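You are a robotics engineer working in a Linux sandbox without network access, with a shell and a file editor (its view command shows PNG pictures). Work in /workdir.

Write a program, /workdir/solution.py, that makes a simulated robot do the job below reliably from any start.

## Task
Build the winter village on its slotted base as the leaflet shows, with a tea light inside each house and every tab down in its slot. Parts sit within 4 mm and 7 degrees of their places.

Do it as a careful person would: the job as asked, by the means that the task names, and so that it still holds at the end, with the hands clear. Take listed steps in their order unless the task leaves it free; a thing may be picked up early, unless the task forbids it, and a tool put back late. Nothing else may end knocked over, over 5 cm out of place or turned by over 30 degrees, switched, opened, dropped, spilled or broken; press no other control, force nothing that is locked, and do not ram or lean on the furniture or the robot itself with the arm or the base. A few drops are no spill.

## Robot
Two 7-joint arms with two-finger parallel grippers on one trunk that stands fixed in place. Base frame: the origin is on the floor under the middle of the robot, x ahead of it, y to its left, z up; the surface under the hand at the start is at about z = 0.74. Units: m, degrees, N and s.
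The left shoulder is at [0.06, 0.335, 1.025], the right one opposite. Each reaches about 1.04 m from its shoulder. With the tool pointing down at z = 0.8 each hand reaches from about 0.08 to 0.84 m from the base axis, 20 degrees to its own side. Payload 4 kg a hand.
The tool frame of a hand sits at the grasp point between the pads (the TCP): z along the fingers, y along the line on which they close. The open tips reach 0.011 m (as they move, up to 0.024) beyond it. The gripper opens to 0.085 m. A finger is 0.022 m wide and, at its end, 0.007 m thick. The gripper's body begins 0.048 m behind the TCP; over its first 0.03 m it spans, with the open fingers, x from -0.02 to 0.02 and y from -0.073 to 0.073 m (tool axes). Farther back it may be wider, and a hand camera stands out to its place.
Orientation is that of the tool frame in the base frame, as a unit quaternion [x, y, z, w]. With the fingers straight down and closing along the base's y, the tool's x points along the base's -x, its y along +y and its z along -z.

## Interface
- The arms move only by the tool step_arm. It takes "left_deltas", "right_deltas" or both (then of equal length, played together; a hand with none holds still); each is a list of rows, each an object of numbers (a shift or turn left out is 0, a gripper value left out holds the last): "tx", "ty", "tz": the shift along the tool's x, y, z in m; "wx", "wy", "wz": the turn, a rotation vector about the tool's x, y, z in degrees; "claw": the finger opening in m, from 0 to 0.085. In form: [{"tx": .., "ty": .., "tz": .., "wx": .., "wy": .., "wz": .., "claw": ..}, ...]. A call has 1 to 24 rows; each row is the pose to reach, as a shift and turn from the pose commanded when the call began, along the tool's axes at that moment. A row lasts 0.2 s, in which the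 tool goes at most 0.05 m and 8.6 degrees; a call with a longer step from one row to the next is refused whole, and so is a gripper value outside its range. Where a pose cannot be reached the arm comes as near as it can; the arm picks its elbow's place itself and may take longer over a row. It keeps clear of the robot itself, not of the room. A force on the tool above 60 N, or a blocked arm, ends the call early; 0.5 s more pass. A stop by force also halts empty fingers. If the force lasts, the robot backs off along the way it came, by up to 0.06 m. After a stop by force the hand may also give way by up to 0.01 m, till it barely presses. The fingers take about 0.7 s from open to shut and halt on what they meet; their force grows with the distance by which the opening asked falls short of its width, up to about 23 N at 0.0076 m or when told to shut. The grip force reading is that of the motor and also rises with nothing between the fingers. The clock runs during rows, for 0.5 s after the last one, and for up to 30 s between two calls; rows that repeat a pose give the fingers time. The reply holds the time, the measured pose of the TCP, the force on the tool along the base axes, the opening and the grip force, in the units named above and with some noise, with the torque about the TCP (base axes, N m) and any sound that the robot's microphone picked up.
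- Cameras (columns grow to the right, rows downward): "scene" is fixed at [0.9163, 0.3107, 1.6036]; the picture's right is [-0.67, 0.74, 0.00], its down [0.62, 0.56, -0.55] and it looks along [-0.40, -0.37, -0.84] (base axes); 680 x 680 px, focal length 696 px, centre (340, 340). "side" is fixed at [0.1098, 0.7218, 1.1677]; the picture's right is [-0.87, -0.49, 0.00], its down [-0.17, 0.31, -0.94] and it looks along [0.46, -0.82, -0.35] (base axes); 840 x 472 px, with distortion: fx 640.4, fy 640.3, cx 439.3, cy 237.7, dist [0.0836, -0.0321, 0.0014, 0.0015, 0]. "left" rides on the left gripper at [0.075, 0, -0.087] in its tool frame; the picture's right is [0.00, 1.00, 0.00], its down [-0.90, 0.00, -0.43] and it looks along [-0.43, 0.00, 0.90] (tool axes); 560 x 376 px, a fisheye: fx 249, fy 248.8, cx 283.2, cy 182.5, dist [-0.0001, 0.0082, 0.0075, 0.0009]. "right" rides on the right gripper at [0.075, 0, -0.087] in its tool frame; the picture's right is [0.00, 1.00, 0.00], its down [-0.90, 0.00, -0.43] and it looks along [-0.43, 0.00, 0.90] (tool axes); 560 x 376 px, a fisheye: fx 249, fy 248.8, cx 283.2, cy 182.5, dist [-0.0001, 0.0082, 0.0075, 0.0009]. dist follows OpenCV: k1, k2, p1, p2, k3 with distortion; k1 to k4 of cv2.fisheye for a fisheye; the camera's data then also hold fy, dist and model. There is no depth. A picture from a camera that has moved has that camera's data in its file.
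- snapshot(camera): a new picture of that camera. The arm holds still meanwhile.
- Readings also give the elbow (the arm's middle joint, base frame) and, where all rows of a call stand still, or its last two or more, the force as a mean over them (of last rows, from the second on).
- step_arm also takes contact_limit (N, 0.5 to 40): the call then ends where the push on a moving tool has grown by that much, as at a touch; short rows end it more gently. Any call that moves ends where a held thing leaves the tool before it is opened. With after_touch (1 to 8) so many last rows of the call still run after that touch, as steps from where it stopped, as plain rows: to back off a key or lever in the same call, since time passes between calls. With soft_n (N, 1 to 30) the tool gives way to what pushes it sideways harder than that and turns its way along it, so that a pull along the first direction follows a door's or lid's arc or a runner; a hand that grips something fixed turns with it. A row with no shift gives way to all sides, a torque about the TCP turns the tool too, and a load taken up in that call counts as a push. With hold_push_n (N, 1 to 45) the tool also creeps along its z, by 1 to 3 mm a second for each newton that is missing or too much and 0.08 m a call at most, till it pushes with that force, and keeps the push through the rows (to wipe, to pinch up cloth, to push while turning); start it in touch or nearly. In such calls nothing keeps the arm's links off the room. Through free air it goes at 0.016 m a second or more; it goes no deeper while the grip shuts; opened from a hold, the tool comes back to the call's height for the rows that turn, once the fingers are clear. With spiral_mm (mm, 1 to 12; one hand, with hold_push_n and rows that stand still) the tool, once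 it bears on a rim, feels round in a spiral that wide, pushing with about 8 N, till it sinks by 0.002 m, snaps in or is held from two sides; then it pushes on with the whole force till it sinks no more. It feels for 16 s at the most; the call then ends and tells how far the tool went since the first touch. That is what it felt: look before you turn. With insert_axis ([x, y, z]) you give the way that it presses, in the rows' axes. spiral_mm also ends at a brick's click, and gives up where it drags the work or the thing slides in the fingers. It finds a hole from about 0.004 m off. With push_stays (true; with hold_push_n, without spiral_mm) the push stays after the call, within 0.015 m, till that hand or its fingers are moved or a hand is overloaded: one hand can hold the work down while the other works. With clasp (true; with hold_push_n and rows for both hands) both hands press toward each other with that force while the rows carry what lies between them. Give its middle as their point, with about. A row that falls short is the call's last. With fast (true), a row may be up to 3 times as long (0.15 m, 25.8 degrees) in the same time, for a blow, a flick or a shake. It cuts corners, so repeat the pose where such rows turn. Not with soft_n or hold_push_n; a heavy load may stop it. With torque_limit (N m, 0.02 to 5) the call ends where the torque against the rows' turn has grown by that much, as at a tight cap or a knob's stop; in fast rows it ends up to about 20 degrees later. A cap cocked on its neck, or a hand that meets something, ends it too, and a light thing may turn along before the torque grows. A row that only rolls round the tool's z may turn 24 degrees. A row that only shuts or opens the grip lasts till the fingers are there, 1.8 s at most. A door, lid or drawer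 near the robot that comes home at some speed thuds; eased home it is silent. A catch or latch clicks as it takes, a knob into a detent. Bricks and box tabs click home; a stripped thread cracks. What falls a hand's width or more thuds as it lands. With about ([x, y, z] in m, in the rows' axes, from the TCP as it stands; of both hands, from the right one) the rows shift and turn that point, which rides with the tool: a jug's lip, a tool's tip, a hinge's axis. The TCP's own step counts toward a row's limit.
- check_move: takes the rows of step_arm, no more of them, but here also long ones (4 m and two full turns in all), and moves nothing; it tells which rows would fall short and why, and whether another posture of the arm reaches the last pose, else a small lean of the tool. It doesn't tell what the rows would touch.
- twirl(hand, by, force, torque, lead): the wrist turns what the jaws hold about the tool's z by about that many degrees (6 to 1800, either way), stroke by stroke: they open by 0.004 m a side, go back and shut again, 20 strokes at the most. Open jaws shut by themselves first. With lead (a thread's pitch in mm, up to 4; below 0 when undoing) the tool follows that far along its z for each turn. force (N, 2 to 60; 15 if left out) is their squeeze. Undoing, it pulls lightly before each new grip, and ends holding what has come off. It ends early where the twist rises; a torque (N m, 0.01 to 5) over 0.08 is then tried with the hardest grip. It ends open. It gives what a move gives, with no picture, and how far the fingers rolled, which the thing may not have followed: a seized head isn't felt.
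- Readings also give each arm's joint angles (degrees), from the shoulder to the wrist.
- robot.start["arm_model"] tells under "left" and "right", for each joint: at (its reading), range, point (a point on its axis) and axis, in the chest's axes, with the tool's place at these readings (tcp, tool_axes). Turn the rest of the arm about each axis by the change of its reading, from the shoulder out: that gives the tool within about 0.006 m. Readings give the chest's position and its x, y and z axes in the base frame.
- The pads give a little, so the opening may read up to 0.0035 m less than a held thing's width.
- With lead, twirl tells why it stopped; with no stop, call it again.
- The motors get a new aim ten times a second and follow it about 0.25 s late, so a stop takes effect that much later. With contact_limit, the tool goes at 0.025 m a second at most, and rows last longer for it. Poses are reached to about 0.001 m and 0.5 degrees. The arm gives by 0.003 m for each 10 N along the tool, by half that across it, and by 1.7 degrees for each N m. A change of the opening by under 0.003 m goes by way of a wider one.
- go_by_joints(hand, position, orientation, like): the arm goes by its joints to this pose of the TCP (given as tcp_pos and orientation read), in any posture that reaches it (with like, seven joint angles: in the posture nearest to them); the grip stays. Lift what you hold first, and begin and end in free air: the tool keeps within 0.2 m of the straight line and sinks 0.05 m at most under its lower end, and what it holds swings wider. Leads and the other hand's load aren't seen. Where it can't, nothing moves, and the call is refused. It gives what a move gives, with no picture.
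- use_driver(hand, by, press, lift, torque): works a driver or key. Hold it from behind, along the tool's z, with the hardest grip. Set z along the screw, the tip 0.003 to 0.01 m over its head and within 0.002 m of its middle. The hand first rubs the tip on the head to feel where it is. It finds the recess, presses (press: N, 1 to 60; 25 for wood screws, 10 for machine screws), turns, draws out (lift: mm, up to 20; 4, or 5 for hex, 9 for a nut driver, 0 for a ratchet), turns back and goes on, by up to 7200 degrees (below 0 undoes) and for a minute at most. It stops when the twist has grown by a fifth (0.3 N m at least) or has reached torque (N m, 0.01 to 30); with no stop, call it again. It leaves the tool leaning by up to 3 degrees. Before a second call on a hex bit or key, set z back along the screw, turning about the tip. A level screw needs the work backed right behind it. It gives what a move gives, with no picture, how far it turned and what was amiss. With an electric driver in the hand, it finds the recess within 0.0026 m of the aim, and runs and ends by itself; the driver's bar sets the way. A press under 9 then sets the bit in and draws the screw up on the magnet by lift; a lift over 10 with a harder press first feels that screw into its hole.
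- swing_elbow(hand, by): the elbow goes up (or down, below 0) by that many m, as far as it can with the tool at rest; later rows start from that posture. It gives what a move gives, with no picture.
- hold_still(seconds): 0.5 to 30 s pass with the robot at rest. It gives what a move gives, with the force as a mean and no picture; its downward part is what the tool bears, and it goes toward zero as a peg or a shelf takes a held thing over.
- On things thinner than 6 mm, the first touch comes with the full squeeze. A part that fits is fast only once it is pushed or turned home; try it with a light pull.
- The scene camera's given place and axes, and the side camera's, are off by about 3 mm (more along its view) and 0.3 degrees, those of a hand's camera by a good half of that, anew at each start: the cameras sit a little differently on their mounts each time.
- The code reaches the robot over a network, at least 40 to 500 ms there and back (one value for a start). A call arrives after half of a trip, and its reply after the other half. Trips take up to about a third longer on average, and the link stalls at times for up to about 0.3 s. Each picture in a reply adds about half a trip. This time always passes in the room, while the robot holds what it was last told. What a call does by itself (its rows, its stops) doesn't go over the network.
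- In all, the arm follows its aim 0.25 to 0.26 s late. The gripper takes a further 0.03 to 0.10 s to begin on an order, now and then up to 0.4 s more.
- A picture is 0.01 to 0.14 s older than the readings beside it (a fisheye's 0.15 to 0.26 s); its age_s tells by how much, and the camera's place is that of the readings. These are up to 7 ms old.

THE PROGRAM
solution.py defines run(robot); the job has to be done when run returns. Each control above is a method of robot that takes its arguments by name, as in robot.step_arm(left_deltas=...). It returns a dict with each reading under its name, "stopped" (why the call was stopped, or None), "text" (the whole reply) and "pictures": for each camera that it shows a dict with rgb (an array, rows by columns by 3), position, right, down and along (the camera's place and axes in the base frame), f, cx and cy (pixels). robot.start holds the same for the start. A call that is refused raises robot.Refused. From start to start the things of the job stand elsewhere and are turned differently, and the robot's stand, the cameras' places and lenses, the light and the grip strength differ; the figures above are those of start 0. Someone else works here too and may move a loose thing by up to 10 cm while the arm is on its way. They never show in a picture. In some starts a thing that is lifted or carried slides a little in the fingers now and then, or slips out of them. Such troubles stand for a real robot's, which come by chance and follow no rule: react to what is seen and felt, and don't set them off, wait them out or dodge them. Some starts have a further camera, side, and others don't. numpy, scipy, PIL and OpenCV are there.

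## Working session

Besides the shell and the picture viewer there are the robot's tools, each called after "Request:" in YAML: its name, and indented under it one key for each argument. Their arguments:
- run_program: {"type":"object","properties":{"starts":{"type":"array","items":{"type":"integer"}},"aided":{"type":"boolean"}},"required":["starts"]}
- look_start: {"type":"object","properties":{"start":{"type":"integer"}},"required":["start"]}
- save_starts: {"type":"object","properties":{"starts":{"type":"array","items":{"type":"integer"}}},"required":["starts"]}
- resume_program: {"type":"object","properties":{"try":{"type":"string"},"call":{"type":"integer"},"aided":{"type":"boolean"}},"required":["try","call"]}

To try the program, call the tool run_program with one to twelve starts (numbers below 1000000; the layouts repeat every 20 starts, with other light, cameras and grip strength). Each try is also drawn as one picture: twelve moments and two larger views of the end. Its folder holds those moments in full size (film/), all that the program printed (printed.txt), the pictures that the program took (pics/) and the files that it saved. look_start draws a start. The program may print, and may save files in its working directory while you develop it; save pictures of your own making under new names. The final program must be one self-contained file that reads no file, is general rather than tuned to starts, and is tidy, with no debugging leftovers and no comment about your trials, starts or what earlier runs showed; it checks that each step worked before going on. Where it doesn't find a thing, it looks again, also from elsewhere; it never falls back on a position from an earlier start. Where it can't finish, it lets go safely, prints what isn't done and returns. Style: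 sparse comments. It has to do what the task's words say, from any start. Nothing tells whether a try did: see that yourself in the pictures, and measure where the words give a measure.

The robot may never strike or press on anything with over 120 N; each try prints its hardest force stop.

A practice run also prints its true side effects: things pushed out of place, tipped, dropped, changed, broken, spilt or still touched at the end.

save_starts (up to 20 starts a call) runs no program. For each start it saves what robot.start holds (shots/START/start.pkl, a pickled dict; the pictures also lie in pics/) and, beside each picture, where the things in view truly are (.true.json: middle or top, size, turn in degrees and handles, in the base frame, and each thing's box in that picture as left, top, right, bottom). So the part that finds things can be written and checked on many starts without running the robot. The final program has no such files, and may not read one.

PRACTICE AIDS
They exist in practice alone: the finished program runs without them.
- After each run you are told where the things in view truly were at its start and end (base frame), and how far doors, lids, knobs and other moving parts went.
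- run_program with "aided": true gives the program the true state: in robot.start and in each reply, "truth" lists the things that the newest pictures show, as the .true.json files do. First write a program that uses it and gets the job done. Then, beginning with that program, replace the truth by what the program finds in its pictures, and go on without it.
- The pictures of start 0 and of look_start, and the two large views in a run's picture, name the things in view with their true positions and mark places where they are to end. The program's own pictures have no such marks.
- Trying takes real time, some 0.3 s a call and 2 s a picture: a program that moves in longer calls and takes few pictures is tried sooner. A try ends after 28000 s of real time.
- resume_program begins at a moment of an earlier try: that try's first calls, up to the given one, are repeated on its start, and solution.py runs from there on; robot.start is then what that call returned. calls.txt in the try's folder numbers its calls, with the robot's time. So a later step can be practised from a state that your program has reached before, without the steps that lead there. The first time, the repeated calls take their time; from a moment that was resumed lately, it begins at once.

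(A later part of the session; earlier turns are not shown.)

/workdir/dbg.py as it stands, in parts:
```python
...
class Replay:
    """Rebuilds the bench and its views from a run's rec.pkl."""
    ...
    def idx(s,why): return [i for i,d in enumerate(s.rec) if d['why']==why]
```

```bash
cd /workdir && cat src/b_vision.py src/c_arm.py
```

```text
# ---------------------------------------------------------------- seeing

# Mean and spread of log(red/green), log(blue/green) and log(green/white) for each colour.
PALETTE = np.array([
    [0.015, -0.035, -0.45, 0.035, 0.05, 0.50],
    [-0.58, -0.06, -0.70, 0.16, 0.05, 0.40],
    [-0.70, 0.15, -1.10, 0.28, 0.07, 0.45],
    [-0.56, -0.155, -1.20, 0.10, 0.035, 0.35],
    [-0.225, -0.08, -0.70, 0.05, 0.035, 0.40],
    [0.26, -0.40, -1.10, 0.05, 0.10, 0.35],
    [0.06, -0.28, -0.60, 0.08, 0.10, 0.50],
    [-0.12, 0.00, -0.98, 0.03, 0.025, 0.28],
    [0.00, 0.00, -2.20, 0.15, 0.20, 0.40]], np.float32)


class View:
    """A picture with its camera."""

    def __init__(self, picture, hand=None):
        self.rgb = np.asarray(picture["rgb"], np.float32)
        if hand:
            self.given = hand.pose @ CAMERA
            self.pose = self.given @ hand.mount
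        else:
            self.pose = self.given = shift(*picture["position"])
            axes = np.array([picture["right"], picture["down"], picture["along"]]).T
            self.pose[:3, :3] = Rotation.from_matrix(axes).as_matrix()
        self.focal = np.array([picture["f"], picture.get("fy", picture["f"])])
        self.centre = np.array([picture["cx"], picture["cy"]]) - 0.5
        self.fisheye = picture.get("model") == "fisheye"
        self.lens = np.asarray(picture.get("dist", np.zeros(5)))
        self.free = np.zeros(self.rgb.shape[:2], np.uint8)
        self.free[3:-3, 3:-3] = 1
        if hand:
            self.mask_gripper(hand.opening)
        self.colours = self.tones = self.slopes = None

    @property
    def eye(self):
        return self.pose[:3, 3]

    def project(self, points, pose=None):
        pose = self.pose if pose is None else pose
        local = (points - pose[:3, 3]) @ pose[:3, :3]
        radius, k = np.hypot(local[..., 0], local[..., 1]) + 1e-12, self.lens
        if self.fisheye:
            angle = np.arctan2(radius, local[..., 2])
            square = angle * angle
            image = angle * (1 + square * (k[0] + square * (k[1] + square * (k[2] + square * k[3]))))
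        else:
            image = np.minimum(radius / np.maximum(local[..., 2], 1e-6), 1.5)
            image = image * (1 + k[0] * image ** 2 + k[1] * image ** 4)
        return local[..., :2] * (image / radius)[..., None] * self.focal + self.centre

    def mask_gripper(self, opening):
        rows, columns = np.indices(self.free.shape)
        self.free[np.hypot(columns - self.centre[0], rows - self.centre[1]) > 1.09 * self.focal[0]] = 0
        tool = self.given @ inverse(CAMERA)
        for frame, outline, low, high in gripper_shape(round(opening / MM)).prisms[:7]:
            corners = np.vstack([lifted(outline, low[2]), lifted(outline, high[2])])
            pixels = self.project(apply(tool @ inverse(frame), corners))
            cv2.fillConvexPoly(self.free, cv2.convexHull(np.round(pixels).astype(np.int32)), 0)
        self.free = cv2.erode(self.free, np.ones((7, 7), np.uint8))

    def develop(self, white):
        """Sorts the pixels by colour and finds the edges, given what white looks like here."""
        image = self.rgb / np.float32(white)
        smooth = cv2.GaussianBlur(image, (0, 0), 0.7)
        logs = np.log(smooth + 0.01)
        features = np.dstack([logs[..., 0] - logs[..., 1], logs[..., 2] - logs[..., 1], logs[..., 1]])
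        likely = np.dstack([(1 + (((features - row[:3]) / row[3:]) ** 2).sum(-1) / 8) ** -5.5 for row in PALETTE])
        self.colours = likely / (likely.max(-1, keepdims=True) + 0.003)
        self.tones = np.sqrt(smooth + 0.02)
        dx, dy = (cv2.Sobel(self.tones, cv2.CV_32F, *order, scale=1 / 8) for order in ((1, 0), (0, 1)))
        strength = (dx * dx + dy * dy).sum(-1)
        # Twice the edge's angle, so that both of its polarities count alike.
        slopes = np.dstack([(dx * dx - dy * dy).sum(-1), 2 * (dx * dy).sum(-1)])
        self.slopes = slopes / (cv2.dilate(strength, np.ones((3, 3), np.uint8)) + 0.01 ** 2)[..., None]
        return self

    def cell(self, pixels):
        height, width = self.free.shape
        return (np.clip(pixels[..., 1] + 0.5, 0, height - 1).astype(int),
                np.clip(pixels[..., 0] + 0.5, 0, width - 1).astype(int))

    def sees(self, points, bodies):
        seen = self.free[self.cell(self.project(points))] > 0
        for body in bodies:
            back = inverse(body.pose)
            seen[seen] = ~body.shape.hides(apply(back, self.eye), apply(back, points[seen]))
        return seen

    def facing(self, poses, points, normals):
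        eyes = np.einsum("nij,ni->nj", poses[:, :3, :3], self.eye - poses[:, :3, 3])
        return (eyes @ normals.T - (points * normals).sum(1)) / length(eyes)[:, None]

    def pixels(self, poses, points):
        return self.project(points @ poses[:, :3, :3].transpose(0, 2, 1) + poses[:, None, :3, 3])

    def edge_pixels(self, poses, edges):
        """Where edge samples fall, their outward normals in the picture, and how plainly they show."""
        points, inward, own, other = edges.transpose(1, 0, 2)
        shown = np.clip(2.5 * self.facing(poses, points, own) - 0.3, 0, 1) * (self.facing(poses, points, other) < 0.12)
        pixels = self.pixels(poses, points)
        along = unit(self.pixels(poses, points + np.cross(inward, own) * MM) - pixels)
        return pixels, along[..., ::-1] * (-1, 1), shown

    def match(self, shape, pose, others, reach):
        """Finds each visible edge sample in the picture, up to reach pixels across its edge."""
        pixels, normals, plain = (a[0] for a in self.edge_pixels(pose[None], shape.edges))
        shown = plain > 0
        shown[shown] = self.sees(apply(pose, shape.edges[shown, 0]), others + [Body(shape, pose)])
        pixels, normals, colours = pixels[shown], normals[shown], shape.edge_colours[shown]
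        if not shown.any():
            return np.zeros((0, 3)), pixels, normals, np.zeros(0)
        offsets = np.arange(-reach - 2, reach + 2.1, 0.5)
        line = (pixels[:, None] + normals[:, None] * offsets[:, None]).astype(np.float32)
        profile = cv2.remap(self.tones, line, None, cv2.INTER_CUBIC) ** 2
        step = length(profile[:, 5:-3] - profile[:, 3:-5])
        own = self.colours[(*self.cell(line), colours[:, None])]
        merit = np.sqrt(step) * (0.1 + own[:, :-8]) * (1 - 0.6 * own[:, 8:])
        merit *= np.exp(-0.5 * (offsets[4:-4] / reach) ** 2) * self.free[self.cell(line[:, 4:-4])]
        peak = (step[:, 1:-1] >= step[:, :-2]) & (step[:, 1:-1] > step[:, 2:])
        merit = merit[:, 1:-1] * peak
        rows, best = np.arange(len(pixels)), merit.argmax(1)
        before, top, after = (step[rows, best + k] for k in range(3))
        offset = offsets[best + 5] + 0.25 * (before - after) / np.minimum(before - 2 * top + after, -1e-9)
        weight = np.minimum(merit[rows, best] / 0.15, 1) * (top > 0.012) * plain[shown]
        good = weight > 0.1
        return (shape.edges[shown, 0][good], (pixels + normals * offset[:, None])[good], normals[good], weight[good])


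def likeness(shape, poses, views, others=None, every=1):
    """How well the pictures bear out each pose, from 0 to 1; others may hide parts of the first pose."""
    faces, colours, edges = shape.faces[::every], shape.face_colours[::every], shape.edges[::every]
    totals = np.zeros((4, len(poses)))
    for view in views:
        cells = view.cell(view.pixels(poses, faces[:, 0]))
        weight = np.clip(view.facing(poses, faces[:, 0], faces[:, 1]) * 2.5 - 0.3, 0, 1) * view.free[cells]
        pixels, normals, shown = view.edge_pixels(poses, edges)
        shown = shown * view.free[view.cell(pixels)]
        if others is not None:
            bodies = others + [Body(shape, poses[0])]
            for flags, points in ((weight[0], faces[:, 0]), (shown[0], edges[:, 0])):
                flags[flags > 0] *= view.sees(apply(poses[0], points[flags > 0]), bodies)
        slopes = view.slopes[view.cell(pixels)]
        nx, ny = normals[..., 0], normals[..., 1]
        aligned = np.maximum(slopes[..., 0] * (nx * nx - ny * ny) + slopes[..., 1] * 2 * nx * ny, 0)
        totals += [(view.colours[(*cells, colours)] * weight).sum(1), weight.sum(1),
                   (aligned * shown).sum(1), shown.sum(1)]
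    return np.sqrt(totals[0] / (totals[1] + 3 / every) * (0.05 + totals[2] / (totals[3] + 6 / every)))


def solve(errors, weights, start, spread):
    """Robust least squares on pixel errors, with each unknown held to zero by its spread."""
    x, spread = start.copy(), np.asarray(spread, float)
    for scale in (2.0, 1.0, 0.6, 0.6):
        error = errors(x)
        slope = np.stack([(errors(x + step) - error) / 0.01 for step in np.eye(len(x)) * 0.01], 1)
        weighted = slope.T * (weights / (1 + (error / scale) ** 2))
        x -= np.linalg.solve(weighted @ slope + np.diag(spread ** -2), weighted @ error + x / spread ** 2)
    return x


def refine(shape, pose, views, others, spread, pivot=np.eye(4), reaches=(5, 3, 2)):
    """Moves a pose onto the edges in the pictures; spread (mm, degrees) is its freedom about pivot."""
    x, before, after = np.zeros(6), pose @ pivot, inverse(pivot)
    for reach in reaches:
        found = [view.match(shape, before @ twist(x) @ after, others, reach) for view in views]

        def errors(x):
            moved = before @ twist(x) @ after
            return np.concatenate([((view.project(apply(moved, points)) - pixels) * normals).sum(1)
                                   for view, (points, pixels, normals, _) in zip(views, found)])
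        x = solve(errors, np.concatenate([f[3] for f in found]), x, spread)
    return before @ twist(x) @ after


def calibrate(base, views):
    """Finds the base's pose together with how a hand's camera sits on its mount."""
    x = np.zeros(12)
    for reach in (10, 5, 2.5, 2):
        for view in views:
            view.pose = view.given @ twist(x[6:])
        found = [view.match(base.shape, base.pose @ twist(x[:6]), [], reach) for view in views]

        def errors(x):
            pose, mount = base.pose @ twist(x[:6]), twist(x[6:])
            return np.concatenate([((view.project(apply(pose, points), view.given @ mount) - pixels) * normals).sum(1)
                                   for view, (points, pixels, normals, _) in zip(views, found)])
        x = solve(errors, np.concatenate([f[3] for f in found]), x, [9, 9, 5, 0.01, 0.01, 3, 2, 2, 2, 0.3, 0.3, 0.3])
    for view in views:
        view.pose = view.given @ twist(x[6:])
    return base.pose @ twist(x[:6]), twist(x[6:])


def climb(kind, poses, views, freedom, rounds):
    """Keeps the likeliest poses and jiggles each towards a better likeness, round by round."""
    random = np.random.default_rng(0)
    every = 1 + len(kind.shape.edges) // 150
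    scores = np.concatenate([likeness(kind.shape, batch, views, every=every)
                             for batch in np.array_split(poses, 1 + len(poses) // 1500)])
    for keep, size in rounds:
        poses = poses[np.argsort(-scores)[:keep]]
        steps = twist(random.normal(size=(24, 6)) * freedom * size * np.linspace(0, 1, 24)[:, None] ** 0.3)
        trials = poses[:, None] @ shift(*kind.middle) @ steps @ shift(*-kind.middle)
        scores = likeness(kind.shape, trials.reshape(-1, 4, 4), views, every=every).reshape(len(poses), -1)
        poses, scores = trials[np.arange(len(poses)), scores.argmax(1)], scores.max(1)
    return poses[np.argsort(-scores)]


def best_fit(kind, seeds, views, others, keep=16):
    """The pose near any of the seeds that fits the pictures best, and its likeness."""
    rounds = [(keep, 1), (keep, 0.8), (keep // 2, 0.6), (keep // 2, 0.45), (keep // 4, 0.3), (keep // 4, 0.2)]
    poses = climb(kind, np.array(seeds), views, [5, 5, 5, 9, 9, 9], rounds)[:3]
    poses = [refine(kind.shape, pose, views, others, [3, 3, 3, 5, 5, 5], shift(*kind.middle), (3, 2, 2))
             for pose in poses]
    scores = [likeness(kind.shape, pose[None], views, others)[0] for pose in poses]
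    return poses[np.argmax(scores)], max(scores)


def ground_grid(xs, ys, z):
    return np.stack(np.broadcast_arrays(xs[:, None], ys, z), -1)


def find_base(shape, view):
    """The white base on its dark mat in a single picture, and its likeness."""
    steps, pitch = np.arange(-120, 121), 0.005
    pattern = np.pad(np.ones((29, 61), np.float32), 6)
    found = []
    for yaw in range(-90, 90, 4):
        frame = shift(0.5, 0, TABLE_TOP + (MAT_HEIGHT + BASE_HEIGHT) * MM) @ turn(z=yaw)
        grid = apply(frame, ground_grid(steps * pitch, steps * pitch, 0))
        cells = view.cell(view.project(grid))
        scores = cv2.matchTemplate(view.rgb[cells][..., 2].copy(), pattern, cv2.TM_CCOEFF_NORMED)
        scores *= cv2.blur(view.free[cells].astype(np.float32), pattern.shape[::-1])[20:-20, 36:-36]
        row, column = np.unravel_index(scores.argmax(), scores.shape)
        found.append((scores.max(), placed_at(frame, grid[row + 20, column + 36])))
    pose = max(found, key=lambda f: f[0])[1]
    view.develop(np.percentile(view.rgb[view.cell(view.project(apply(pose, shape.faces[:, 0])))], 65, 0) + 1)
    poses = [refine(shape, pose @ turn(z=yaw), [view], [], [9, 9, 1, 0.01, 0.01, 3], reaches=(8, 4, 2))
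             for yaw in (0, 180)]
    scores = likeness(shape, np.array(poses), [view])
    return poses[scores.argmax()], scores.max()


# ---------------------------------------------------------------- moving

def tool_pose(x, y, z, yaw, tilt_x=0.0, tilt_y=0.0):
    return shift(x, y, z) @ turn(tilt_x, tilt_y) @ turn(z=yaw) @ turn(y=180)


def eased(rows):
    """Fractions of a move that would take so many rows at full speed, starting and ending gently."""
    for n in range(1, 1000):
        speeds = np.minimum(np.minimum(np.arange(1, n + 1), np.arange(n, 0, -1) - 0.6) / 3, 1)
        if speeds.sum() >= rows:
            return speeds.cumsum() / speeds.sum()


class Hand:
    def __init__(self, robot, name, readings):
        self.robot, self.name, self.readings = robot, name, readings
        self.side = 1 if name == "left" else -1
        self.shoulder = np.add(readings["chest position"], robot.start["arm_model"][name]["point"][1])
        self.aim, self.mount = self.pose, np.eye(4)
        self.part = self.hold = None
        self.width = 0.0

    @property
    def pose(self):
        pose = shift(*self.readings[f"{self.name}_tcp_pos"])
        pose[:3, :3] = Rotation.from_quat(self.readings[f"{self.name}_orientation"]).as_matrix()
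        return pose

    @property
    def opening(self):
        return float(np.clip(self.readings[f"{self.name}_opening"], 0, 0.085))

    @property
    def body(self):
        return Body(gripper_shape(round(self.opening / MM)), self.pose)

    def state(self, pose):
        """The arguments of tool_pose, with the yaw unwound into this wrist's range."""
        x, up = pose[:3, 0], -pose[:3, 2]
        level = x[:2] - up[:2] * x[2] / (1 + up[2] + 1e-9)
        yaw = np.degrees(np.arctan2(-level[1], -level[0]))
        tilt = unit(np.array([-up[1], up[0]])) * angle_between(up, UP)
        return np.array([*pose[:3, 3], self.side * ((self.side * yaw + 20) % 360 - 20), *tilt])

    def strain(self, pose, height=0.0):
        """How awkward a pose is for the arm, also when raised to a height; infinite if out of reach."""
        state = self.state(pose)
        wrist = pose[:3, 3] - 0.31 * pose[:3, 2] - self.shoulder
        spans = length(np.array([wrist, wrist + UP * max(height - state[2], 0)]))
        stretch, roll, tilt = abs(spans - 0.492).max(), abs(self.side * state[3] - 150), length(state[4:])
        if stretch > 0.23 or roll > 105 or tilt > 95:
            return np.inf
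        return max(stretch - 0.19, 0) * 40 + (roll / 105) ** 2 + tilt / 20

    def rows(self, poses, claw=None):
        rows = []
        for step in inverse(self.aim) @ np.array(poses):
            row = dict(zip(("tx", "ty", "tz", "wx", "wy", "wz"), np.r_[step[:3, 3], rotvec(step)].tolist()))
            rows.append(row if claw is None else dict(row, claw=float(claw)))
        return {f"{self.name}_deltas": rows}

    def path(self, waypoints, step, angle=8.0, spacing=eased):
        legs, start = [], self.state(self.aim)
        for end in map(self.state, waypoints):
            change = end - start
            rows = max(length(change[:3]) / step, (abs(change[3]) + length(change[4:])) / angle)
            if rows > 0.002:
                legs.append([tool_pose(*(start + change * share)) for share in spacing(rows)])
            start = end
        return legs

    def can_follow(self, *waypoints):
        legs = self.path(waypoints, 0.5, 100, lambda rows: np.linspace(0, 1, int(rows) + 2)[1:])
        try:
            reply = self.robot.check_move(**self.rows(sum(legs, [self.aim])))
        except self.robot.Refused:
            return False
        return not any("fall short" in key for key in reply)

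    def take(self, reply):
        self.readings.update(reply)
        stopped = reply["stopped"] or ""
        if stopped or any("out of reach" in key for key in reply):
            self.aim = self.pose
        if self.part:
            if "left the tool" in stopped or self.opening < min(self.width - 0.0015, 0.7 * self.width):
                self.part.pose = self.pose @ self.hold
                part, self.part = self.part, None
                raise Dropped(f"the {part.kind.name} slipped out of the fingers")
            self.part.pose = self.pose @ self.hold
        return stopped

    def play(self, poses, claw=None, **options):
        """One call of step_arm; returns why it was stopped, if it was."""
        rows, self.aim = self.rows(poses, claw), poses[-1]
        return self.take(self.robot.step_arm(**rows, **options))

    def move(self, *waypoints, step=0.045, claw=None, rest=1):
        calls = [[]]
        for leg in self.path(waypoints, step) + [[waypoints[-1]] * rest]:
            if len(calls[-1]) + len(leg) > 24 >= len(leg):
                calls.append([])
            for pose in leg:
                if len(calls[-1]) == 24:
                    calls.append([])
                calls[-1].append(pose)
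        for poses in calls:
            stopped = self.play(poses, claw)
            if stopped or length((self.pose - poses[-1])[:3, 3]) > 0.02 or self.aim is not poses[-1]:
                self.aim = self.pose
                raise Trouble(f"the {self.name} arm did not get there: {stopped or 'out of reach'}")

    def swing(self, pose):
        """Goes by the joints, into a posture with the elbow up and out."""
        roll = 160 - self.side * self.state(pose)[3]
        try:
            reply = self.robot.go_by_joints(
                hand=self.name, position=pose[:3, 3].tolist(), like=[-25.0, 20.0, -35.0, 90.0, 12.0, 78.0, roll],
                orientation=Rotation.from_matrix(pose[:3, :3]).as_quat().tolist())
        except self.robot.Refused as refusal:
            raise Trouble(f"the {self.name} arm cannot get there: {refusal}")
        self.aim = pose
        if self.take(reply):
            raise Trouble(f"the {self.name} arm was stopped")

    def settle(self, target, point, tolerance=0.0004):
        """Trims the pose until a point that rides with the tool is where the target has it."""
        for _ in range(4):
            error = apply(target, point) - apply(self.pose, point)
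            if length(error[:2]) < tolerance and abs(error[2]) < 2 * tolerance:
                return
            self.play([shift(*0.8 * error) @ self.aim] * 2)

    def feel(self, way, limit, step=0.002):
        """Goes along a way until the push has grown by limit; tells whether it did."""
        count = int(np.ceil(length(way) / step))
        poses = [shift(*(way * (k + 1) / count)) @ self.aim for k in range(count)]
        return any(self.play(poses[k:k + 24], contact_limit=limit) for k in range(0, count, 24))

    def wiggle(self):
        """Presses down while rocking across the grip."""
        poses = [self.aim @ shift(y=step * MM) for step in (0.7, 0.7, -0.7, -0.7, 1.3, 1.3, -1.3, -1.3, 0, 0)]
        self.play(poses, hold_push_n=8)
        self.aim = self.pose

    def spiral(self, radius_mm):
        down = (-UP @ self.aim[:3, :3]).tolist()
        self.play([self.aim] * 10, hold_push_n=9, spiral_mm=radius_mm, insert_axis=down)
        self.aim = self.pose

    def grasp(self, part, grip):
        self.play([self.aim] * 2, claw=0)
        if not grip.width - min(0.004, grip.width / 2) < self.opening < grip.width + 0.004:
            raise Trouble(f"the fingers did not close on the {part.kind.name}")
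        # The pads centre and square the part; only its offset in their plane remains.
        pads = shift(z=0.015)
        offset = inverse(self.pose @ pads) @ part.pose @ grip.pose @ pads
        self.hold = pads @ shift(offset[0, 3], 0, offset[2, 3]) @ turn(y=rotvec(offset)[1]) @ inverse(grip.pose @ pads)
        self.part, self.width = part, grip.width

    def release(self, room=0.008):
        self.part = None
        self.play([self.aim] * 2, claw=min(self.opening + room, 0.085))


# ---------------------------------------------------------------- gripping

class Grip:
    """A pose of the tool on a part, given by where the finger tips are."""

    def __init__(self, tips, width, cost):
        self.pose, self.width, self.cost = tips @ turn(y=180) @ shift(z=-tip_reach(width)), width, cost


@lru_cache(maxsize=None)
def grips_of(kind):
    grips, leans = [], range(-28, 29, 7)
    if kind.form == "card":
        pad = ground_grid(np.arange(-10, 11, 2), np.arange(1, 30, 2), 0).reshape(-1, 3)[:, [0, 2, 1]] * MM
        for offset, depth, lean in product(range(-16, 17, 8), (25, 20, 15, 11), leans):
            tips = shift(offset * MM, 0, kind.height - depth * MM) @ turn(y=lean)
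            area = 4 * (outline_distance(kind.outline, apply(tips, pad)[:, ::2] / MM) < 0).sum()
            if area > 70:
                cost = abs(lean) / 14 + abs(offset) / 8 + (25 - depth) / 7
                grips += [Grip(tips @ turn(z=yaw), 0.003, cost) for yaw in (0, 180)]
    elif kind.form == "roof":
        for yaw, depth, lean in product(range(0, 360, 90), (14, 11), leans):
            tips = shift(z=kind.height - depth * MM) @ turn(z=yaw) @ turn(y=lean)
            grips.append(Grip(tips, 0.014, abs(lean) / 14 + (14 - depth) / 4 + 0.3 * (yaw % 180 == 0)))
    else:
        for yaw, height, lean in product(range(0, 360, 15), (7.5, 10), leans):
            tips = shift(z=height * MM) @ turn(z=yaw) @ turn(y=lean) @ shift(x=-5 * MM * np.tan(np.radians(lean)))
            grips.append(Grip(tips, 0.036, abs(lean) / 10 + (height - 7.5) / 3))
    return grips
```

```bash
cd /workdir && cat src/d_bench.py src/e_job.py
```

```text
# ---------------------------------------------------------------- the bench

LIKE = 0.5


def nearest(views, point, count):
    return sorted((view for view in views if view.sees(point[None], [])[0]),
                  key=lambda view: length(view.eye - point))[:count]


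class Part(Body):
    def __init__(self, kind, pose):
        super().__init__(kind.shape, pose)
        self.kind, self.place = kind, None

    @property
    def centre(self):
        return apply(self.pose, self.kind.middle)


class Bench:
    """What is known of the things on the table, and how the hands get about over them."""

    def __init__(self, robot):
        readings = dict(robot.start)
        self.robot, self.hands = robot, [Hand(robot, name, readings) for name in ("left", "right")]
        self.base, self.mat, self.table = Body(base_shape()), Body(mat_shape()), Body(table_shape())
        self.leaflet = Body(leaflet_shape())
        self.steps, self.parts = leaflet_steps(), []

    def bodies(self, *without):
        return [body for body in [self.base, self.mat] + self.parts if body not in without]

    def other(self, hand):
        return self.hands[hand is self.hands[0]]

    def missing(self):
        kinds = [kind for kind, _ in self.steps]
        for part in self.parts:
            kinds.remove(part.kind)
        return kinds

    def ceiling(self):
        return max(body.skin[:, 2].max() for body in self.bodies(*(hand.part for hand in self.hands))) + 0.015

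    def raised(self, hand, pose):
        """The pose, lifted till the hand and its load are over everything."""
        points = gripper_shape(10).skin
        if hand.part:
            points = np.vstack([points, apply(hand.hold, hand.part.shape.skin)])
        ceiling = max(self.ceiling(), self.base.pose[2, 3] + 0.09)
        return shift(z=max(ceiling - apply(pose, points)[:, 2].min(), 0)) @ pose

    def travel(self, hand, target, claw=None):
        waypoints = self.raised(hand, hand.aim), self.raised(hand, target), target
        if not hand.can_follow(*waypoints):
            hand.move(shift(z=0.05) @ waypoints[0])
            hand.swing(shift(z=0.05) @ waypoints[1])
            waypoints = waypoints[1:]
        hand.move(*waypoints, claw=claw, rest=4)

    def rest_pose(self, hand, aside=0.0):
        y = max(hand.side * self.mat.pose[1, 3] + 0.40, aside)
        return tool_pose(0.42, hand.side * y, self.mat.pose[2, 3] + 0.2, 90 * hand.side, -30 * hand.side)

    def go(self, hand, target, claw=None):
        """Travels to a pose once the other hand is out of the way."""
        other = self.other(hand)
        needed = max(other.side * pose[1, 3] for pose in (hand.aim, target, target @ shift(z=-0.25))) + 0.28
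        if other.side * other.aim[1, 3] < needed - 0.01:
            self.travel(other, self.rest_pose(other, needed))
        self.travel(hand, target, claw)

    def look(self, hand):
        """A picture from a hand, white-balanced on the base and the mat."""
        view = View(self.robot.snapshot(camera=hand.name)["pictures"][hand.name], hand)
        if length((hand.pose - hand.aim)[:3, 3]) > 0.0025 or length(rotvec(inverse(hand.pose) @ hand.aim)) > 0.8:
            hand.aim = hand.pose
        whites = [np.full((3, 3), 210.0)]
        for body, colour, shade in ((self.base, WHITE, 1.0), (self.mat, SLATE, (0.365, 0.413, 0.414))):
            points = apply(body.pose, body.shape.faces[body.shape.face_colours == colour, 0])
            points = points[view.sees(points, self.bodies() + [self.other(hand).body])]
            whites.append(view.rgb[view.cell(view.project(points))] / shade + 0.1)
        whites = np.vstack(whites)
        return view.develop(np.median(whites / whites[:, 1:2], 0) * np.median(whites[:, 1]))

    def look_from(self, hand, pose, claw=None):
        self.go(hand, pose, claw)
        return self.look(hand)

    def over_mat(self, hand, x, y, z, yaw, tilt_x=0.0, tilt_y=0.0):
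        """A tool pose over the kit, given for the left hand and mirrored for the right."""
        return tool_pose(*apply(self.mat.pose, (x, hand.side * y, z)), hand.side * yaw, hand.side * tilt_x, tilt_y)

    def find_kit(self):
        hands = {hand.name: hand for hand in self.hands}
        found = [find_base(self.base.shape, View(picture, hands.get(name)))
                 for name, picture in self.robot.start["pictures"].items()]
        for hand in self.hands:
            hand.swing(tool_pose(0.42, 0.36 * hand.side, TABLE_TOP + 0.32, 90 * hand.side))
        for hand, x in product(self.hands, (0.45, 0.6)):
            if max(score for _, score in found) < LIKE:
                home = hand.aim
                hand.move(tool_pose(x, 0.12 * hand.side, TABLE_TOP + 0.34, 180 * hand.side))
                picture = self.robot.snapshot(camera=hand.name)["pictures"][hand.name]
                found.append(find_base(self.base.shape, View(picture, hand)))
                hand.move(home)
        pose, score = max(found, key=lambda f: f[1])
        if score < LIKE:
            raise Trouble("the base is nowhere to be seen")
        self.base.pose = self.mat.pose = self.table.pose = pose

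    def calibrate(self, hand):
        stations = [(0, 0.07, 0.10, 90, -25), (0.01, 0.03, 0.05, 90), (-0.01, 0.02, 0.06, 180),
                    (-0.03, 0.02, 0.10, 200, 0, -20), (0, -0.02, 0.05, 265)]
        self.go(hand, self.over_mat(hand, *stations[0]), 0.085)
        views = [self.look(hand)]
        for station in stations[1:]:
            hand.move(self.over_mat(hand, *station), rest=4)
            views.append(self.look(hand))
        pose, hand.mount = calibrate(self.base, views)
        if likeness(self.base.shape, pose[None], views, [])[0] < LIKE:
            raise Trouble(f"the {hand.name} camera does not show the base")
        self.base.pose = self.mat.pose = self.table.pose = pose
        return views

    def find_leaflet(self, views):
        foot = self.mat.pose @ on_base(0, 0, -BASE_HEIGHT - MAT_HEIGHT, 0)
        poses = foot @ twist(list(product(range(140, 290, 8), range(-120, 121, 30), [0], [0], [0], range(-24, 25, 3))))
        pose = poses[likeness(self.leaflet.shape, poses, views, every=3).argmax()]
        self.leaflet.pose = refine(self.leaflet.shape, pose, views, self.bodies(), [5, 15, 0.1, 0.01, 0.01, 2])

    def survey(self, hand):
        stations = [(-0.10, 0.05, 0.2, 200), (0.05, 0.10, 0.19, 180), (0.08, 0.29, 0.17, 180), (-0.13, 0.29, 0.18, 50)]
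        return [self.look_from(hand, self.over_mat(hand, *station), 0.085) for station in stations]

    def find_racked(self, views):
        kinds = [kind for kind in self.missing() if kind.form == "card"]
        trials = twist([(x, 0, 0, lean, 0, 0) for x in (0, -2, 2, -4, 4) for lean in (0, -2, 2)])
        racks = [self.mat.pose @ on_base(x, y, -BASE_HEIGHT, 90) @ trials for x, y in RACKS]
        near = [nearest(views, poses[0, :3, 3], 4) for poses in racks]
        scores = {kind: np.array([likeness(kind.shape, *rack) for rack in zip(racks, near)]) for kind in set(kinds)}
        table = np.array([scores[kind] for kind in kinds])
        found = {rack: Part(kinds[k], racks[rack][table[k, rack].argmax()])
                 for k, rack in zip(*linear_sum_assignment(-table.max(2)))}
        self.parts += found.values()
        for rack, part in found.items():
            if self.update(part, near[rack]) < LIKE - 0.2:
                self.parts.remove(part)

    def racked(self, part):
        local = inverse(self.mat.pose) @ part.pose
        return part.kind.form == "card" and local[2, 2] > 0.99 and abs(local[2, 3] + BASE_HEIGHT * MM) < 0.003

    def update(self, part, views):
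        """Fits a loose part to new pictures; returns its likeness."""
        spread = [3, 1, 0.2, 1.5, 0.3, 0.7] if self.racked(part) else [4, 4, 2, 4, 4, 4]
        part.pose = refine(part.shape, part.pose, views, self.bodies(part), spread, reaches=(4, 2, 2))
        return likeness(part.shape, part.pose[None], views, self.bodies(part))[0]

    def spots(self, colour, views, count=6):
        """Places on and around the mat that show a colour which no known part accounts for."""
        grid = ground_grid(np.arange(-0.33, 0.26, 0.006), np.arange(-0.54, 0.54, 0.006), -0.003)
        points = apply(self.mat.pose, grid).reshape(-1, 3)
        votes, seen = np.zeros(len(points)), np.full(len(points), 0.5)
        for view in views:
            clear = view.sees(points, [self.base, self.leaflet] + self.parts) * (length(points - view.eye) < 0.5)
            clear[clear] = view.sees(points[clear] + 0.012 * unit(points[clear] - view.eye), [self.base, self.leaflet])
            votes += clear * view.colours[view.cell(view.project(points))][:, colour]
            seen += clear
        share = cv2.blur((votes / seen).reshape(grid.shape[:2]), (5, 5)).ravel()
        spots = []
        while len(spots) < count and share.max() > 0.3:
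            around = (length(points - points[share.argmax()]) < 0.03) * share ** 2
            spots.append(around @ points / around.sum())
            share[length(points - spots[-1]) < 0.045] = 0
        return spots

    def find_loose(self, views):
        for colour in {kind.colour for kind in self.missing()}:
            fits = []
            for spot in self.spots(colour, views):
                near = nearest(views, spot, 3)
                for kind in {kind for kind in self.missing() if kind.colour == colour}:
                    seeds = [shift(*spot) @ shift(x, y, z) @ turn(z=yaw) @ shift(*-kind.middle)
                             for x, y in product((-0.01, 0, 0.01), repeat=2) for z in (-0.006, 0.006)
                             for yaw in range(0, 180, 15)]
                    fits.append((*best_fit(kind, seeds, near, self.bodies()), kind))
            for pose, score, kind in sorted(fits, key=lambda fit: -fit[1]):
                part = Part(kind, pose)
                if kind in self.missing() and score > LIKE and part.clear_of(self.parts, -0.0012):
                    self.parts.append(part)

    def take_stock(self):
        self.find_kit()
        close, views = [], []
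        for hand in self.hands:
            close += self.calibrate(hand)
            views += self.survey(hand)
        self.find_leaflet(close[::2] + views)
        self.find_racked(views)
        self.find_loose(views)


# ---------------------------------------------------------------- the job

class Builder(Bench):
    def goals(self, kind, place):
        """The poses in which a part fills its place."""
        return [self.base.pose @ place @ turn(z=yaw) for yaw in range(0, 360, 60 if kind.form == "light" else 180)]

    def room_for(self, part, pose, grip, rooms):
        """The first of the rooms by which the fingers can open round a part without touching anything."""
        tool, others = pose @ grip.pose, self.bodies(part) + [self.table, self.leaflet]
        back = tool @ shift(z=-0.025)
        for room in rooms:
            shut, wide = (gripper_shape(round(min(width, 0.085) / MM)) for width in (grip.width, grip.width + room))
            way = [Body(wide, tool), Body(shut, tool), Body(wide, tool @ shift(z=-0.012)), Body(wide, back),
                   Body(shut, shift(z=0.02) @ tool), Body(wide, shift(z=0.03) @ back)]
            if way[0].clear_of([Body(part.shape, pose)], 0.001) and all(b.clear_of(others, 0.0025) for b in way):
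                return room
        return None

    def plan(self, part, place):
        """The least awkward hand and grip that suit the part both where it is and where it goes."""
        options, high = [], self.ceiling() + 0.02
        for hand, grip in product(self.hands, grips_of(part.kind)):
            height = high + grip.pose[2, 3]
            cost = grip.cost + hand.strain(part.pose @ grip.pose, height) - 4 * hand.side * part.centre[1]
            if cost < np.inf:
                options += [(cost + hand.strain(goal @ grip.pose, height), hand, grip, goal)
                            for goal in self.goals(part.kind, place)]
        for cost, hand, grip, goal in sorted(options, key=lambda option: option[0]):
            if cost < np.inf and self.room_for(part, goal, grip, [0.008]):
                room = self.room_for(part, part.pose, grip, [0.017, 0.009])
                if room:
                    return hand, grip, room, inverse(self.base.pose) @ goal
        raise Trouble(f"no hand can take the {part.kind.name}")

    def locate(self, hand, part, grip):
        """Looks closely at a part on the way to it; tells whether it is still there."""
        over = self.raised(hand, part.pose @ grip.pose @ shift(z=-0.025))
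        aside = over[:3, 1] * (1, 1, 0) * 0.1
        aside = min((shift(*way) @ over for way in (aside, -aside)), key=lambda pose: hand.strain(pose) + pose[0, 3])
        views = [self.look_from(hand, aside, 0.085)]
        if not self.racked(part):
            views.append(self.look_from(hand, over))
        self.update(part, views)
        return likeness(part.shape, part.pose[None], views[-1:], self.bodies(part))[0] > LIKE - 0.2

    def pick(self, hand, part, grip, room):
        tool = part.pose @ grip.pose
        start = tool @ shift(z=-0.034)
        self.go(hand, start, grip.width + room)
        hand.settle(start, 0.058 * UP, 0.0008)
        if hand.feel(0.034 * tool[:3, 2], 5, 0.004):
            raise Trouble(f"the fingers met something on the way to the {part.kind.name}")
        hand.grasp(part, grip)
        hand.move(shift(z=0.015) @ hand.aim, step=0.008)

    def inspect(self, hand):
        """Shows the held part to the other hand, to learn just how it sits in the fingers."""
        part, watcher = hand.part, self.other(hand)
        jaws = inverse(hand.hold)[:3, 1]
        spot = apply(self.mat.pose, (-0.08, 0.02 * hand.side, 0))
        frame = shift(*spot[:2], self.ceiling() + 0.02) @ turn(z=np.degrees(np.arctan2(jaws[0], jaws[1])))
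        frame = frame @ turn(z=45 * hand.side * (part.kind.form == "light"))
        self.go(hand, min((frame @ turn(z=yaw) @ inverse(hand.hold) for yaw in (0, 180)), key=hand.strain))
        post = tool_pose(0, 0, 0, 90 * watcher.side, -58 * watcher.side) @ CAMERA
        self.travel(watcher, placed_at(post, part.centre + (0, 0.19 * watcher.side, 0.11)) @ inverse(CAMERA), 0.085)
        views = [self.look(watcher)] + ([] if part.kind.form == "card" else [self.look(hand)])
        tips = hand.pose @ shift(z=0.015)
        slides = twist(list(product(range(-9, 10, 2), [0], range(-6, 15, 2), [0], range(-20, 21, 4), [0])))
        poses = tips @ slides @ inverse(tips) @ part.pose
        poses = [refine(part.shape, pose, views, [hand.body], [0.5, 0.1, 0.5, 0.03, 0.5, 0.03], inverse(pose) @ tips)
                 for pose in (part.pose, poses[likeness(part.shape, poses, views, every=2).argmax()])]
        scores = [likeness(part.shape, pose[None], views, [hand.body])[0] for pose in poses]
        if max(scores) < LIKE - 0.2:
            raise Trouble(f"the {part.kind.name} is not seen in the fingers")
        part.pose = poses[1] if scores[1] > scores[0] + 0.04 else poses[0]
        hand.hold = inverse(hand.pose) @ part.pose
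        return scores

    def find_base_again(self, hand):
        view = self.look(hand)
        self.base.pose = refine(self.base.shape, self.base.pose, [view], self.bodies(self.base),
                                [4, 4, 0.05, 0.01, 0.01, 1.5], reaches=(9, 4, 2))

    def seat(self, hand, place):
        part = hand.part
        entry = max(-place[2, 3], 0.004) + 0.002
        if "crown" in part.kind.name:
            entry = 0.42 * part.kind.height + 0.002
        if part.kind.form == "roof":
            entry = 0.016
        aside = np.zeros(3)
        if "gable" in part.kind.name:
            aside = self.base.pose[:3, 0] * np.sign(place[0, 3] - HOUSES["blue"]["at"][0] * MM) * 0.003

        def target(height):
            return shift(z=height) @ self.base.pose @ place @ inverse(hand.hold)

        def proud():
            return (hand.pose - target(0))[2, 3]
        self.go(hand, shift(*aside) @ self.raised(hand, target(entry)))
        hand.move(shift(*aside) @ target(entry + 0.003), step=0.02, rest=3)
        for _ in range(3):
            self.find_base_again(hand)
            hand.move(target(entry), step=0.003)
            hand.settle(target(entry), hand.hold[:3, 3])
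            hand.feel(-UP * (entry + 0.006), 6)
            if proud() > 0.002:
                hand.wiggle()
            if proud() > 0.002:
                hand.spiral(3)
            if proud() < 0.002:
                return
            hand.move(target(entry + 0.003), step=0.005)
        raise Trouble(f"the {part.kind.name} does not go into its place")

    def let_go(self, hand):
        hand.release()
        back = hand.aim @ shift(z=-0.025)
        hand.move(back, self.raised(hand, back), step=0.02)

    def install(self, kind, place):
        for _ in range(4):
            part = next((part for part in self.parts if part.kind is kind and part.place is None), None)
            if not part:
                views = [view for hand in self.hands for view in self.survey(hand)]
                self.find_racked(views)
                self.find_loose(views)
                continue
            hand, grip, room, goal = self.plan(part, place)
            if not self.locate(hand, part, grip):
                self.parts.remove(part)
                continue
            self.pick(hand, part, grip, room)
            self.inspect(hand)
            self.seat(hand, goal)
            self.let_go(hand)
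            part.place, part.pose = goal, self.base.pose @ goal
            return
        raise Trouble(f"the {kind.name} was not found")
```

```bash
cd /workdir && cat src/z_debug.py src/x_run.py dev.sh build.sh ed.py dbg.py show.py lg
```

```text
# ======== development only
import pickle as _pk, time as _time, traceback as _tb
np.set_printoptions(precision=2, suppress=True, linewidth=220)
_TIME = {}; _CALLS = []; _REC = []; _T = {}; _B = [None]
def log(*a):
    b = _B[0]
    with open('log.txt', 'a') as f: print(f"[{b.hands[0].readings['clock'] if b else 0:.0f}]", *a, file=f)
def _d(a, b):
    r = inverse(a) @ b
    return np.r_[r[:3, 3] * 1e3, rotvec(r)].round(1)
class _Spy:
    def __init__(s, robot):
        s._r = robot; s.start = robot.start; s.Refused = robot.Refused; s.n = 0
    def __getattr__(s, name):
        def call(**kw):
            s.n += 1
            t0 = _time.time()
            try: r = getattr(s._r, name)(**kw)
            except s.Refused as e:
                log('REFUSED', s.n, name, str(e)[:200]); raise
            k = name + ('_spiral' if 'spiral_mm' in kw else ''); _TIME[k] = _TIME.get(k, 0) + np.array([1, _time.time() - t0])
            if name == 'snapshot':
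                _T['truth'] = r.get('truth'); _T['pic'] = r['pictures'][kw['camera']]
            if name == 'step_arm':
                h = 'left' if 'left_deltas' in kw else 'right'; _CALLS.append((s.n, h, r['clock'], r[h + '_tcp_pos'], r[h + '_opening'], r[h + '_joint angles'], r['stopped'], [f.name for f in _tb.extract_stack() if f.name != 'g'][-7:-1]))
            if name == 'check_move':
                k = {k: v for k, v in r.items() if 'fall short' in k}
                if k: log('  check_move', s.n, str(k)[:300])
            elif name != 'snapshot':
                if r.get('stopped') and 'as much' not in r['stopped'] and 'it sank' not in r['stopped']: log('  stopped', s.n, r['stopped'][:160])
                k = {k: v for k, v in r.items() if 'reach' in k or 'sound' in k or 'heard' in k or 'microphone' in k}
                if k: log('  note', s.n, str(k)[:300])
            return r
        return call
def _wrap(cls, name, after=None, before=None):
    f = getattr(cls, name)
    def g(self, *a, **k):
        pre = before(self, *a) if before else None
        try: r = f(self, *a, **k)
        except Trouble as e:
            if not getattr(e, 'seen', 0): log('TROUBLE in', name, 'call', _B[0].robot.n, ':', e)
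            e.seen = 1; raise
        if after: after(self, r, pre, *a)
        return r
    setattr(cls, name, g)
def _truth(part):
    T = _T.get('truth')
    if isinstance(T, dict): T = T.get('things', sum([v if isinstance(v, list) else [] for v in T.values()], []))
    T = [t for t in T or [] if all(w in t['name'] for w in part.kind.name.split()) and 'centre' in t]
    if not T: return ''
    t = min(T, key=lambda t: length(t['centre'] - part.centre))
    return f"truth-est {(t['centre'] - apply(part.pose, [0, 0, part.kind.height / 2])) * 1e3} tilt {t.get('tilt')}/{angle_between(part.pose[:3, 2], UP):.0f}"
def _looked(self, view, pre, hand):
    _REC.append(dict(n=self.robot.n, hand=hand.name, pic=dict(_T['pic'], rgb=cv2.imencode('.png', _T['pic']['rgb'])[1]), pose=hand.pose, opening=hand.opening, mount=hand.mount,
                     other=(self.other(hand).pose, self.other(hand).opening), base=self.base.pose, mat=self.mat.pose, leaflet=self.leaflet.pose, truth=_T['truth'],
                     why=[f.name for f in _tb.extract_stack() if f.name not in ('g', '_looked', 'look_from', '<listcomp>')][-1],
                     parts=[(p.kind.name, p.pose, p.place, [h.name for h in self.hands if h.part is p]) for p in self.parts]))
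_wrap(Bench, '__init__', lambda s, r, p, *a: _B.__setitem__(0, s))
_wrap(Bench, 'look', _looked)
_wrap(Bench, 'calibrate', lambda s, r, p, h: log('cal', h.name, s.base.pose[:3, 3] * 1e3, _d(np.eye(4), h.mount)))
_wrap(Bench, 'update', lambda s, r, p, part, v: (len(v) < 3 or r < .4) and log('  update', part.kind.name, f'{r:.2f}', _d(p, part.pose), _truth(part)), lambda s, part, v: part.pose)
_wrap(Bench, 'find_loose', lambda s, r, p, v: log('loose', [(q.kind.name, q.centre.round(3), _truth(q)) for q in s.parts[p:]], 'missing', [k.name for k in s.missing()]), lambda s, v: len(s.parts))
_wrap(Hand, 'swing', lambda s, r, p, pose: log('  swing', s.name, s.readings[s.name + '_joint angles']))
_wrap(Builder, 'plan', lambda s, r, p, part, pl: log('PLAN', part.kind.name, 'call', s.robot.n, r[0].name, 'cost %.1f' % r[1].cost, r[0].state(part.pose @ r[1].pose), r[0].state(s.base.pose @ r[3] @ r[1].pose)[3:], r[2], '%.1fs' % (_time.time() - p)), lambda *a: _time.time())
_wrap(Builder, 'inspect', lambda s, r, p, h: log('  inspect', _d(p, h.hold), 'op', h.opening, np.array(r)), lambda s, h: h.hold)
_wrap(Builder, 'find_base_again', lambda s, r, p, h: log('  base', _d(s.mat.pose, s.base.pose)))
def _rel(h): return _d(_B[0].base.pose @ _T['place'], h.part.pose) if h.part and 'place' in _T else ''
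_wrap(Builder, 'seat', lambda s, r, p, h, pl: _T.pop('place'), lambda s, h, pl: _T.__setitem__('place', pl))
_wrap(Hand, 'feel', lambda s, r, p, *a: s.part and log('  feel', r, p, '->', _rel(s), s.readings[s.name + '_contact_force']), lambda s, *a: _rel(s))
_wrap(Hand, 'wiggle', lambda s, r, p, *a: log('  wiggle', _rel(s), s.readings[s.name + '_contact_force']))
_wrap(Hand, 'spiral', lambda s, r, p, *a: log('  spiral %.1fs' % (s.readings['clock'] - p), _rel(s), s.readings[s.name + '_contact_force']), lambda s, *a: s.readings['clock'])
def run(robot):
    b=Builder(_Spy(robot))
    try:
        b.take_stock()
        for kind,place in b.steps:
            try: b.install(kind,place)
            except Dropped as e:
                h=[h for h in b.hands if h.name==_CALLS[-1][1]][0]
                log('DROP',_CALLS[-3:]);robot.hold_still(seconds=1)
                p=[p for p in b.parts if p.kind is kind and p.place is None][0];p.place=place;p.pose=b.base.pose@place
                [b.survey(h) for h in b.hands]
            except Trouble as e:
                for h in b.hands:
                    if h.part: h.part.place=place;b.let_go(h)
        for h in b.hands: b.travel(h,b.rest_pose(h))
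    except Exception: log(_tb.format_exc())
    log(_TIME, _time.process_time())
    _pk.dump(_REC,open('rec.pkl','wb'));_pk.dump(_CALLS,open('calls.pkl','wb'))
cat src/[a-e]_*.py src/z_debug.py ${1:-src/x_run.py} > solution.py; cat src/[a-e]_*.py > clean.py; python3 -c "import solution"
cat src/[a-e]_*.py > solution.py
def sub(f,*pairs):
    s=open('src/'+f).read()
    for a,b in pairs:
        assert a in s,(f,a)
        s=s.replace(a,b)
    open('src/'+f,'w').write(s)
def between(f,a,b,new):
    s=open('src/'+f).read();i=s.index(a);j=s.index(b,i+1) if b else len(s)
    open('src/'+f,'w').write(s[:i]+new+s[j:])
from clean import *
SHOW=np.array([(255,255,255),(0,200,200),(0,60,255),(0,110,0),(150,220,130),(130,60,20),(240,200,90),(80,80,90),(0,0,0)],float)
def overlay(v,bodies,k=3,box=None,cls=False,others=()):
    im=(v.colours@SHOW/(v.colours.sum(-1,keepdims=True)+.01) if cls else v.rgb).clip(0,255).astype(np.uint8)
    im=cv2.resize(im,None,fx=k,fy=k,interpolation=cv2.INTER_CUBIC)
    for b in bodies:
        px,n,sh=(a[0] for a in v.edge_pixels(b.pose[None],b.shape.edges))
        sh=sh>0;sh[sh]=v.sees(apply(b.pose,b.shape.edges[sh,0]),list(bodies)+list(others))
        for p in (px[sh]+.5)*k-.5: cv2.circle(im,tuple(np.round(p).astype(int)),1,(255,0,0),-1)
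    if box is not None:
        c,r=box;c=(v.project(np.array(c))+.5)*k;im=cv2.getRectSubPix(im,(2*r*k,2*r*k),tuple(map(float,c)))
    return im
def sheet(ims,n,name='v/a.png'):
    h=max(i.shape[0] for i in ims);w=max(i.shape[1] for i in ims)
    ims=[np.pad(i,((0,h-i.shape[0]),(0,w-i.shape[1]),(0,0))) for i in ims]
    ims+=[ims[0]*0]*(-len(ims)%n)
    cv2.imwrite(name,np.vstack([np.hstack(ims[i:i+n]) for i in range(0,len(ims),n)])[...,::-1])
import pickle,types
np.set_printoptions(precision=2,suppress=True,linewidth=200)
class Replay:
    """Rebuilds the bench and its views from a run's rec.pkl."""
    def __init__(s,run):
        s.rec=pickle.load(open(f'runs/{run}/rec.pkl','rb'))
        s.robot=types.SimpleNamespace(start=pickle.load(open('shots/0/start.pkl','rb')))
        s.b=(Builder if 'Builder' in globals() else Bench)(s.robot);s.kinds={k.name:k for k,_ in s.b.steps}
    def at(s,i):
        d=s.rec[i];b=s.b;h=[h for h in b.hands if h.name==d['hand']][0]
        for x,(P,o) in ((h,(d['pose'],d['opening'])),(b.other(h),d['other'])):
            x.readings.update({x.name+'_tcp_pos':P[:3,3],x.name+'_orientation':Rotation.from_matrix(P[:3,:3]).as_quat(),x.name+'_opening':o});x.aim=P;x.part=None
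        h.mount=d['mount'];b.base.pose=d['base'];b.mat.pose=b.table.pose=d['mat'];b.parts=[];b.leaflet.pose=d.get('leaflet') if d.get('leaflet') is not None else b.leaflet.pose
        for n,P,pl,held in d['parts']:
            p=Part(s.kinds[n],P);p.place=pl;b.parts.append(p)
            for x in b.hands:
                if x.name in held: x.part=p;x.hold=inverse(x.pose)@P
        s.robot.snapshot=lambda camera:{'pictures':{camera:dict(d['pic'],rgb=cv2.imdecode(d['pic']['rgb'],1))}}
        s.h=h
        return b.look(h)
    def idx(s,why): return [i for i,d in enumerate(s.rec) if d['why']==why]
from dbg import *
import sys
R=Replay(sys.argv[1]);a,z=int(sys.argv[2]),int(sys.argv[3]);whys=sys.argv[4].split(',') if len(sys.argv)>4 else None
ims=[]
for i,d in enumerate(R.rec):
    if not a<=d['n']<=z or (whys and d['why'] not in whys): continue
    v=R.at(i);b=R.b
    held=[h for h in b.hands if h.part]
    if held:
        p=held[0].part
        for e in R.rec[i+1:]:
            if e['why']!='inspect':
                P=[q[1] for q in e['parts'] if q[3]]
                if P and d['why']=='inspect': p.pose=held[0].pose@inverse(e['pose'])@P[0]
                break
    else: p=min(b.parts,key=lambda p:length(p.centre-apply(R.h.pose,[0,0,.1]))) if b.parts else None
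    c=p.centre if p else b.base.pose[:3,3];r=int(np.clip(16/length(c-v.eye),50,130))
    im=overlay(v,[p]*bool(p)+([b.base] if 'base' in d['why'] else []),3,(c,r),others=[h.body for h in b.hands if h is not R.h]+b.parts)
    im=cv2.resize(im,(390,390),interpolation=cv2.INTER_AREA);cv2.putText(im,f"{d['n']} {d['why']}",(3,14),0,.5,(255,255,0));ims.append(im)
sheet(ims[:16],4)
#!/bin/sh
grep -E "${2:-.}" runs/$1/log.txt | cut -c1-${4:-170} | head -${3:-40}
```

View /workdir/start0/pics/000_scene.png

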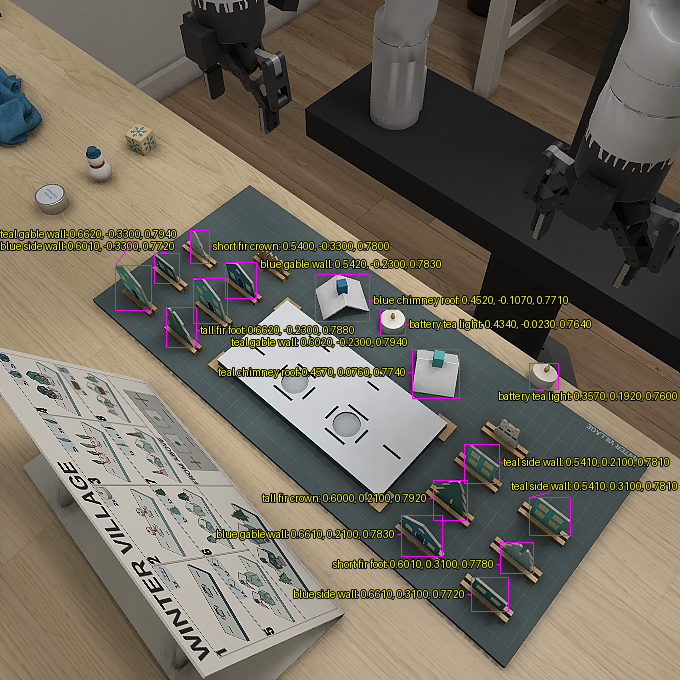

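```bash
cd /workdir && ls runs runs/011_start8 && cat > t2.py <<'E'
from dbg import *
ims=[]
for run in ('011_start8','011_start2'):
    R=Replay(run); idx=R.idx('survey')
    print(run,[(i,R.rec[i]['n']) for i in idx])
    T=R.rec[idx[-1]]['truth']
    print(type(T), T if not isinstance(T,(list,dict)) else '')
E
python3 t2.py; nproc; free -g
```

```text
runs:
002_start0
003_start4
004_start6
005_start6
006_start6
007_start13
007_start2
007_start5
007_start8
008_start12
008_start17
008_start19
009_start5
010_start5
011_start2
011_start32
011_start37
011_start8

runs/011_start8:
calls.pkl
calls.txt
film
film.png
log.txt
pics
printed.txt
rec.pkl
solution.py
011_start8 [(5, 16), (6, 19), (7, 22), (8, 25), (14, 41), (15, 44), (16, 47), (17, 50), (41, 230), (42, 233), (43, 236), (44, 239), (45, 243), (46, 246), (47, 249), (48, 252), (56, 322), (57, 325), (58, 328), (59, 331), (60, 334), (61, 337), (62, 340), (63, 343)]
<class 'list'> 
011_start2 [(5, 16), (6, 19), (7, 22), (8, 25), (14, 41), (15, 44), (16, 47), (17, 50), (24, 102), (25, 105), (26, 108), (27, 111), (28, 114), (29, 117), (30, 120), (31, 123)]
<class 'list'> 
2
               total        used        free      shared  buff/cache   available
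Mem:               3           0           3           0           0           3
Swap:              0           0           0
```

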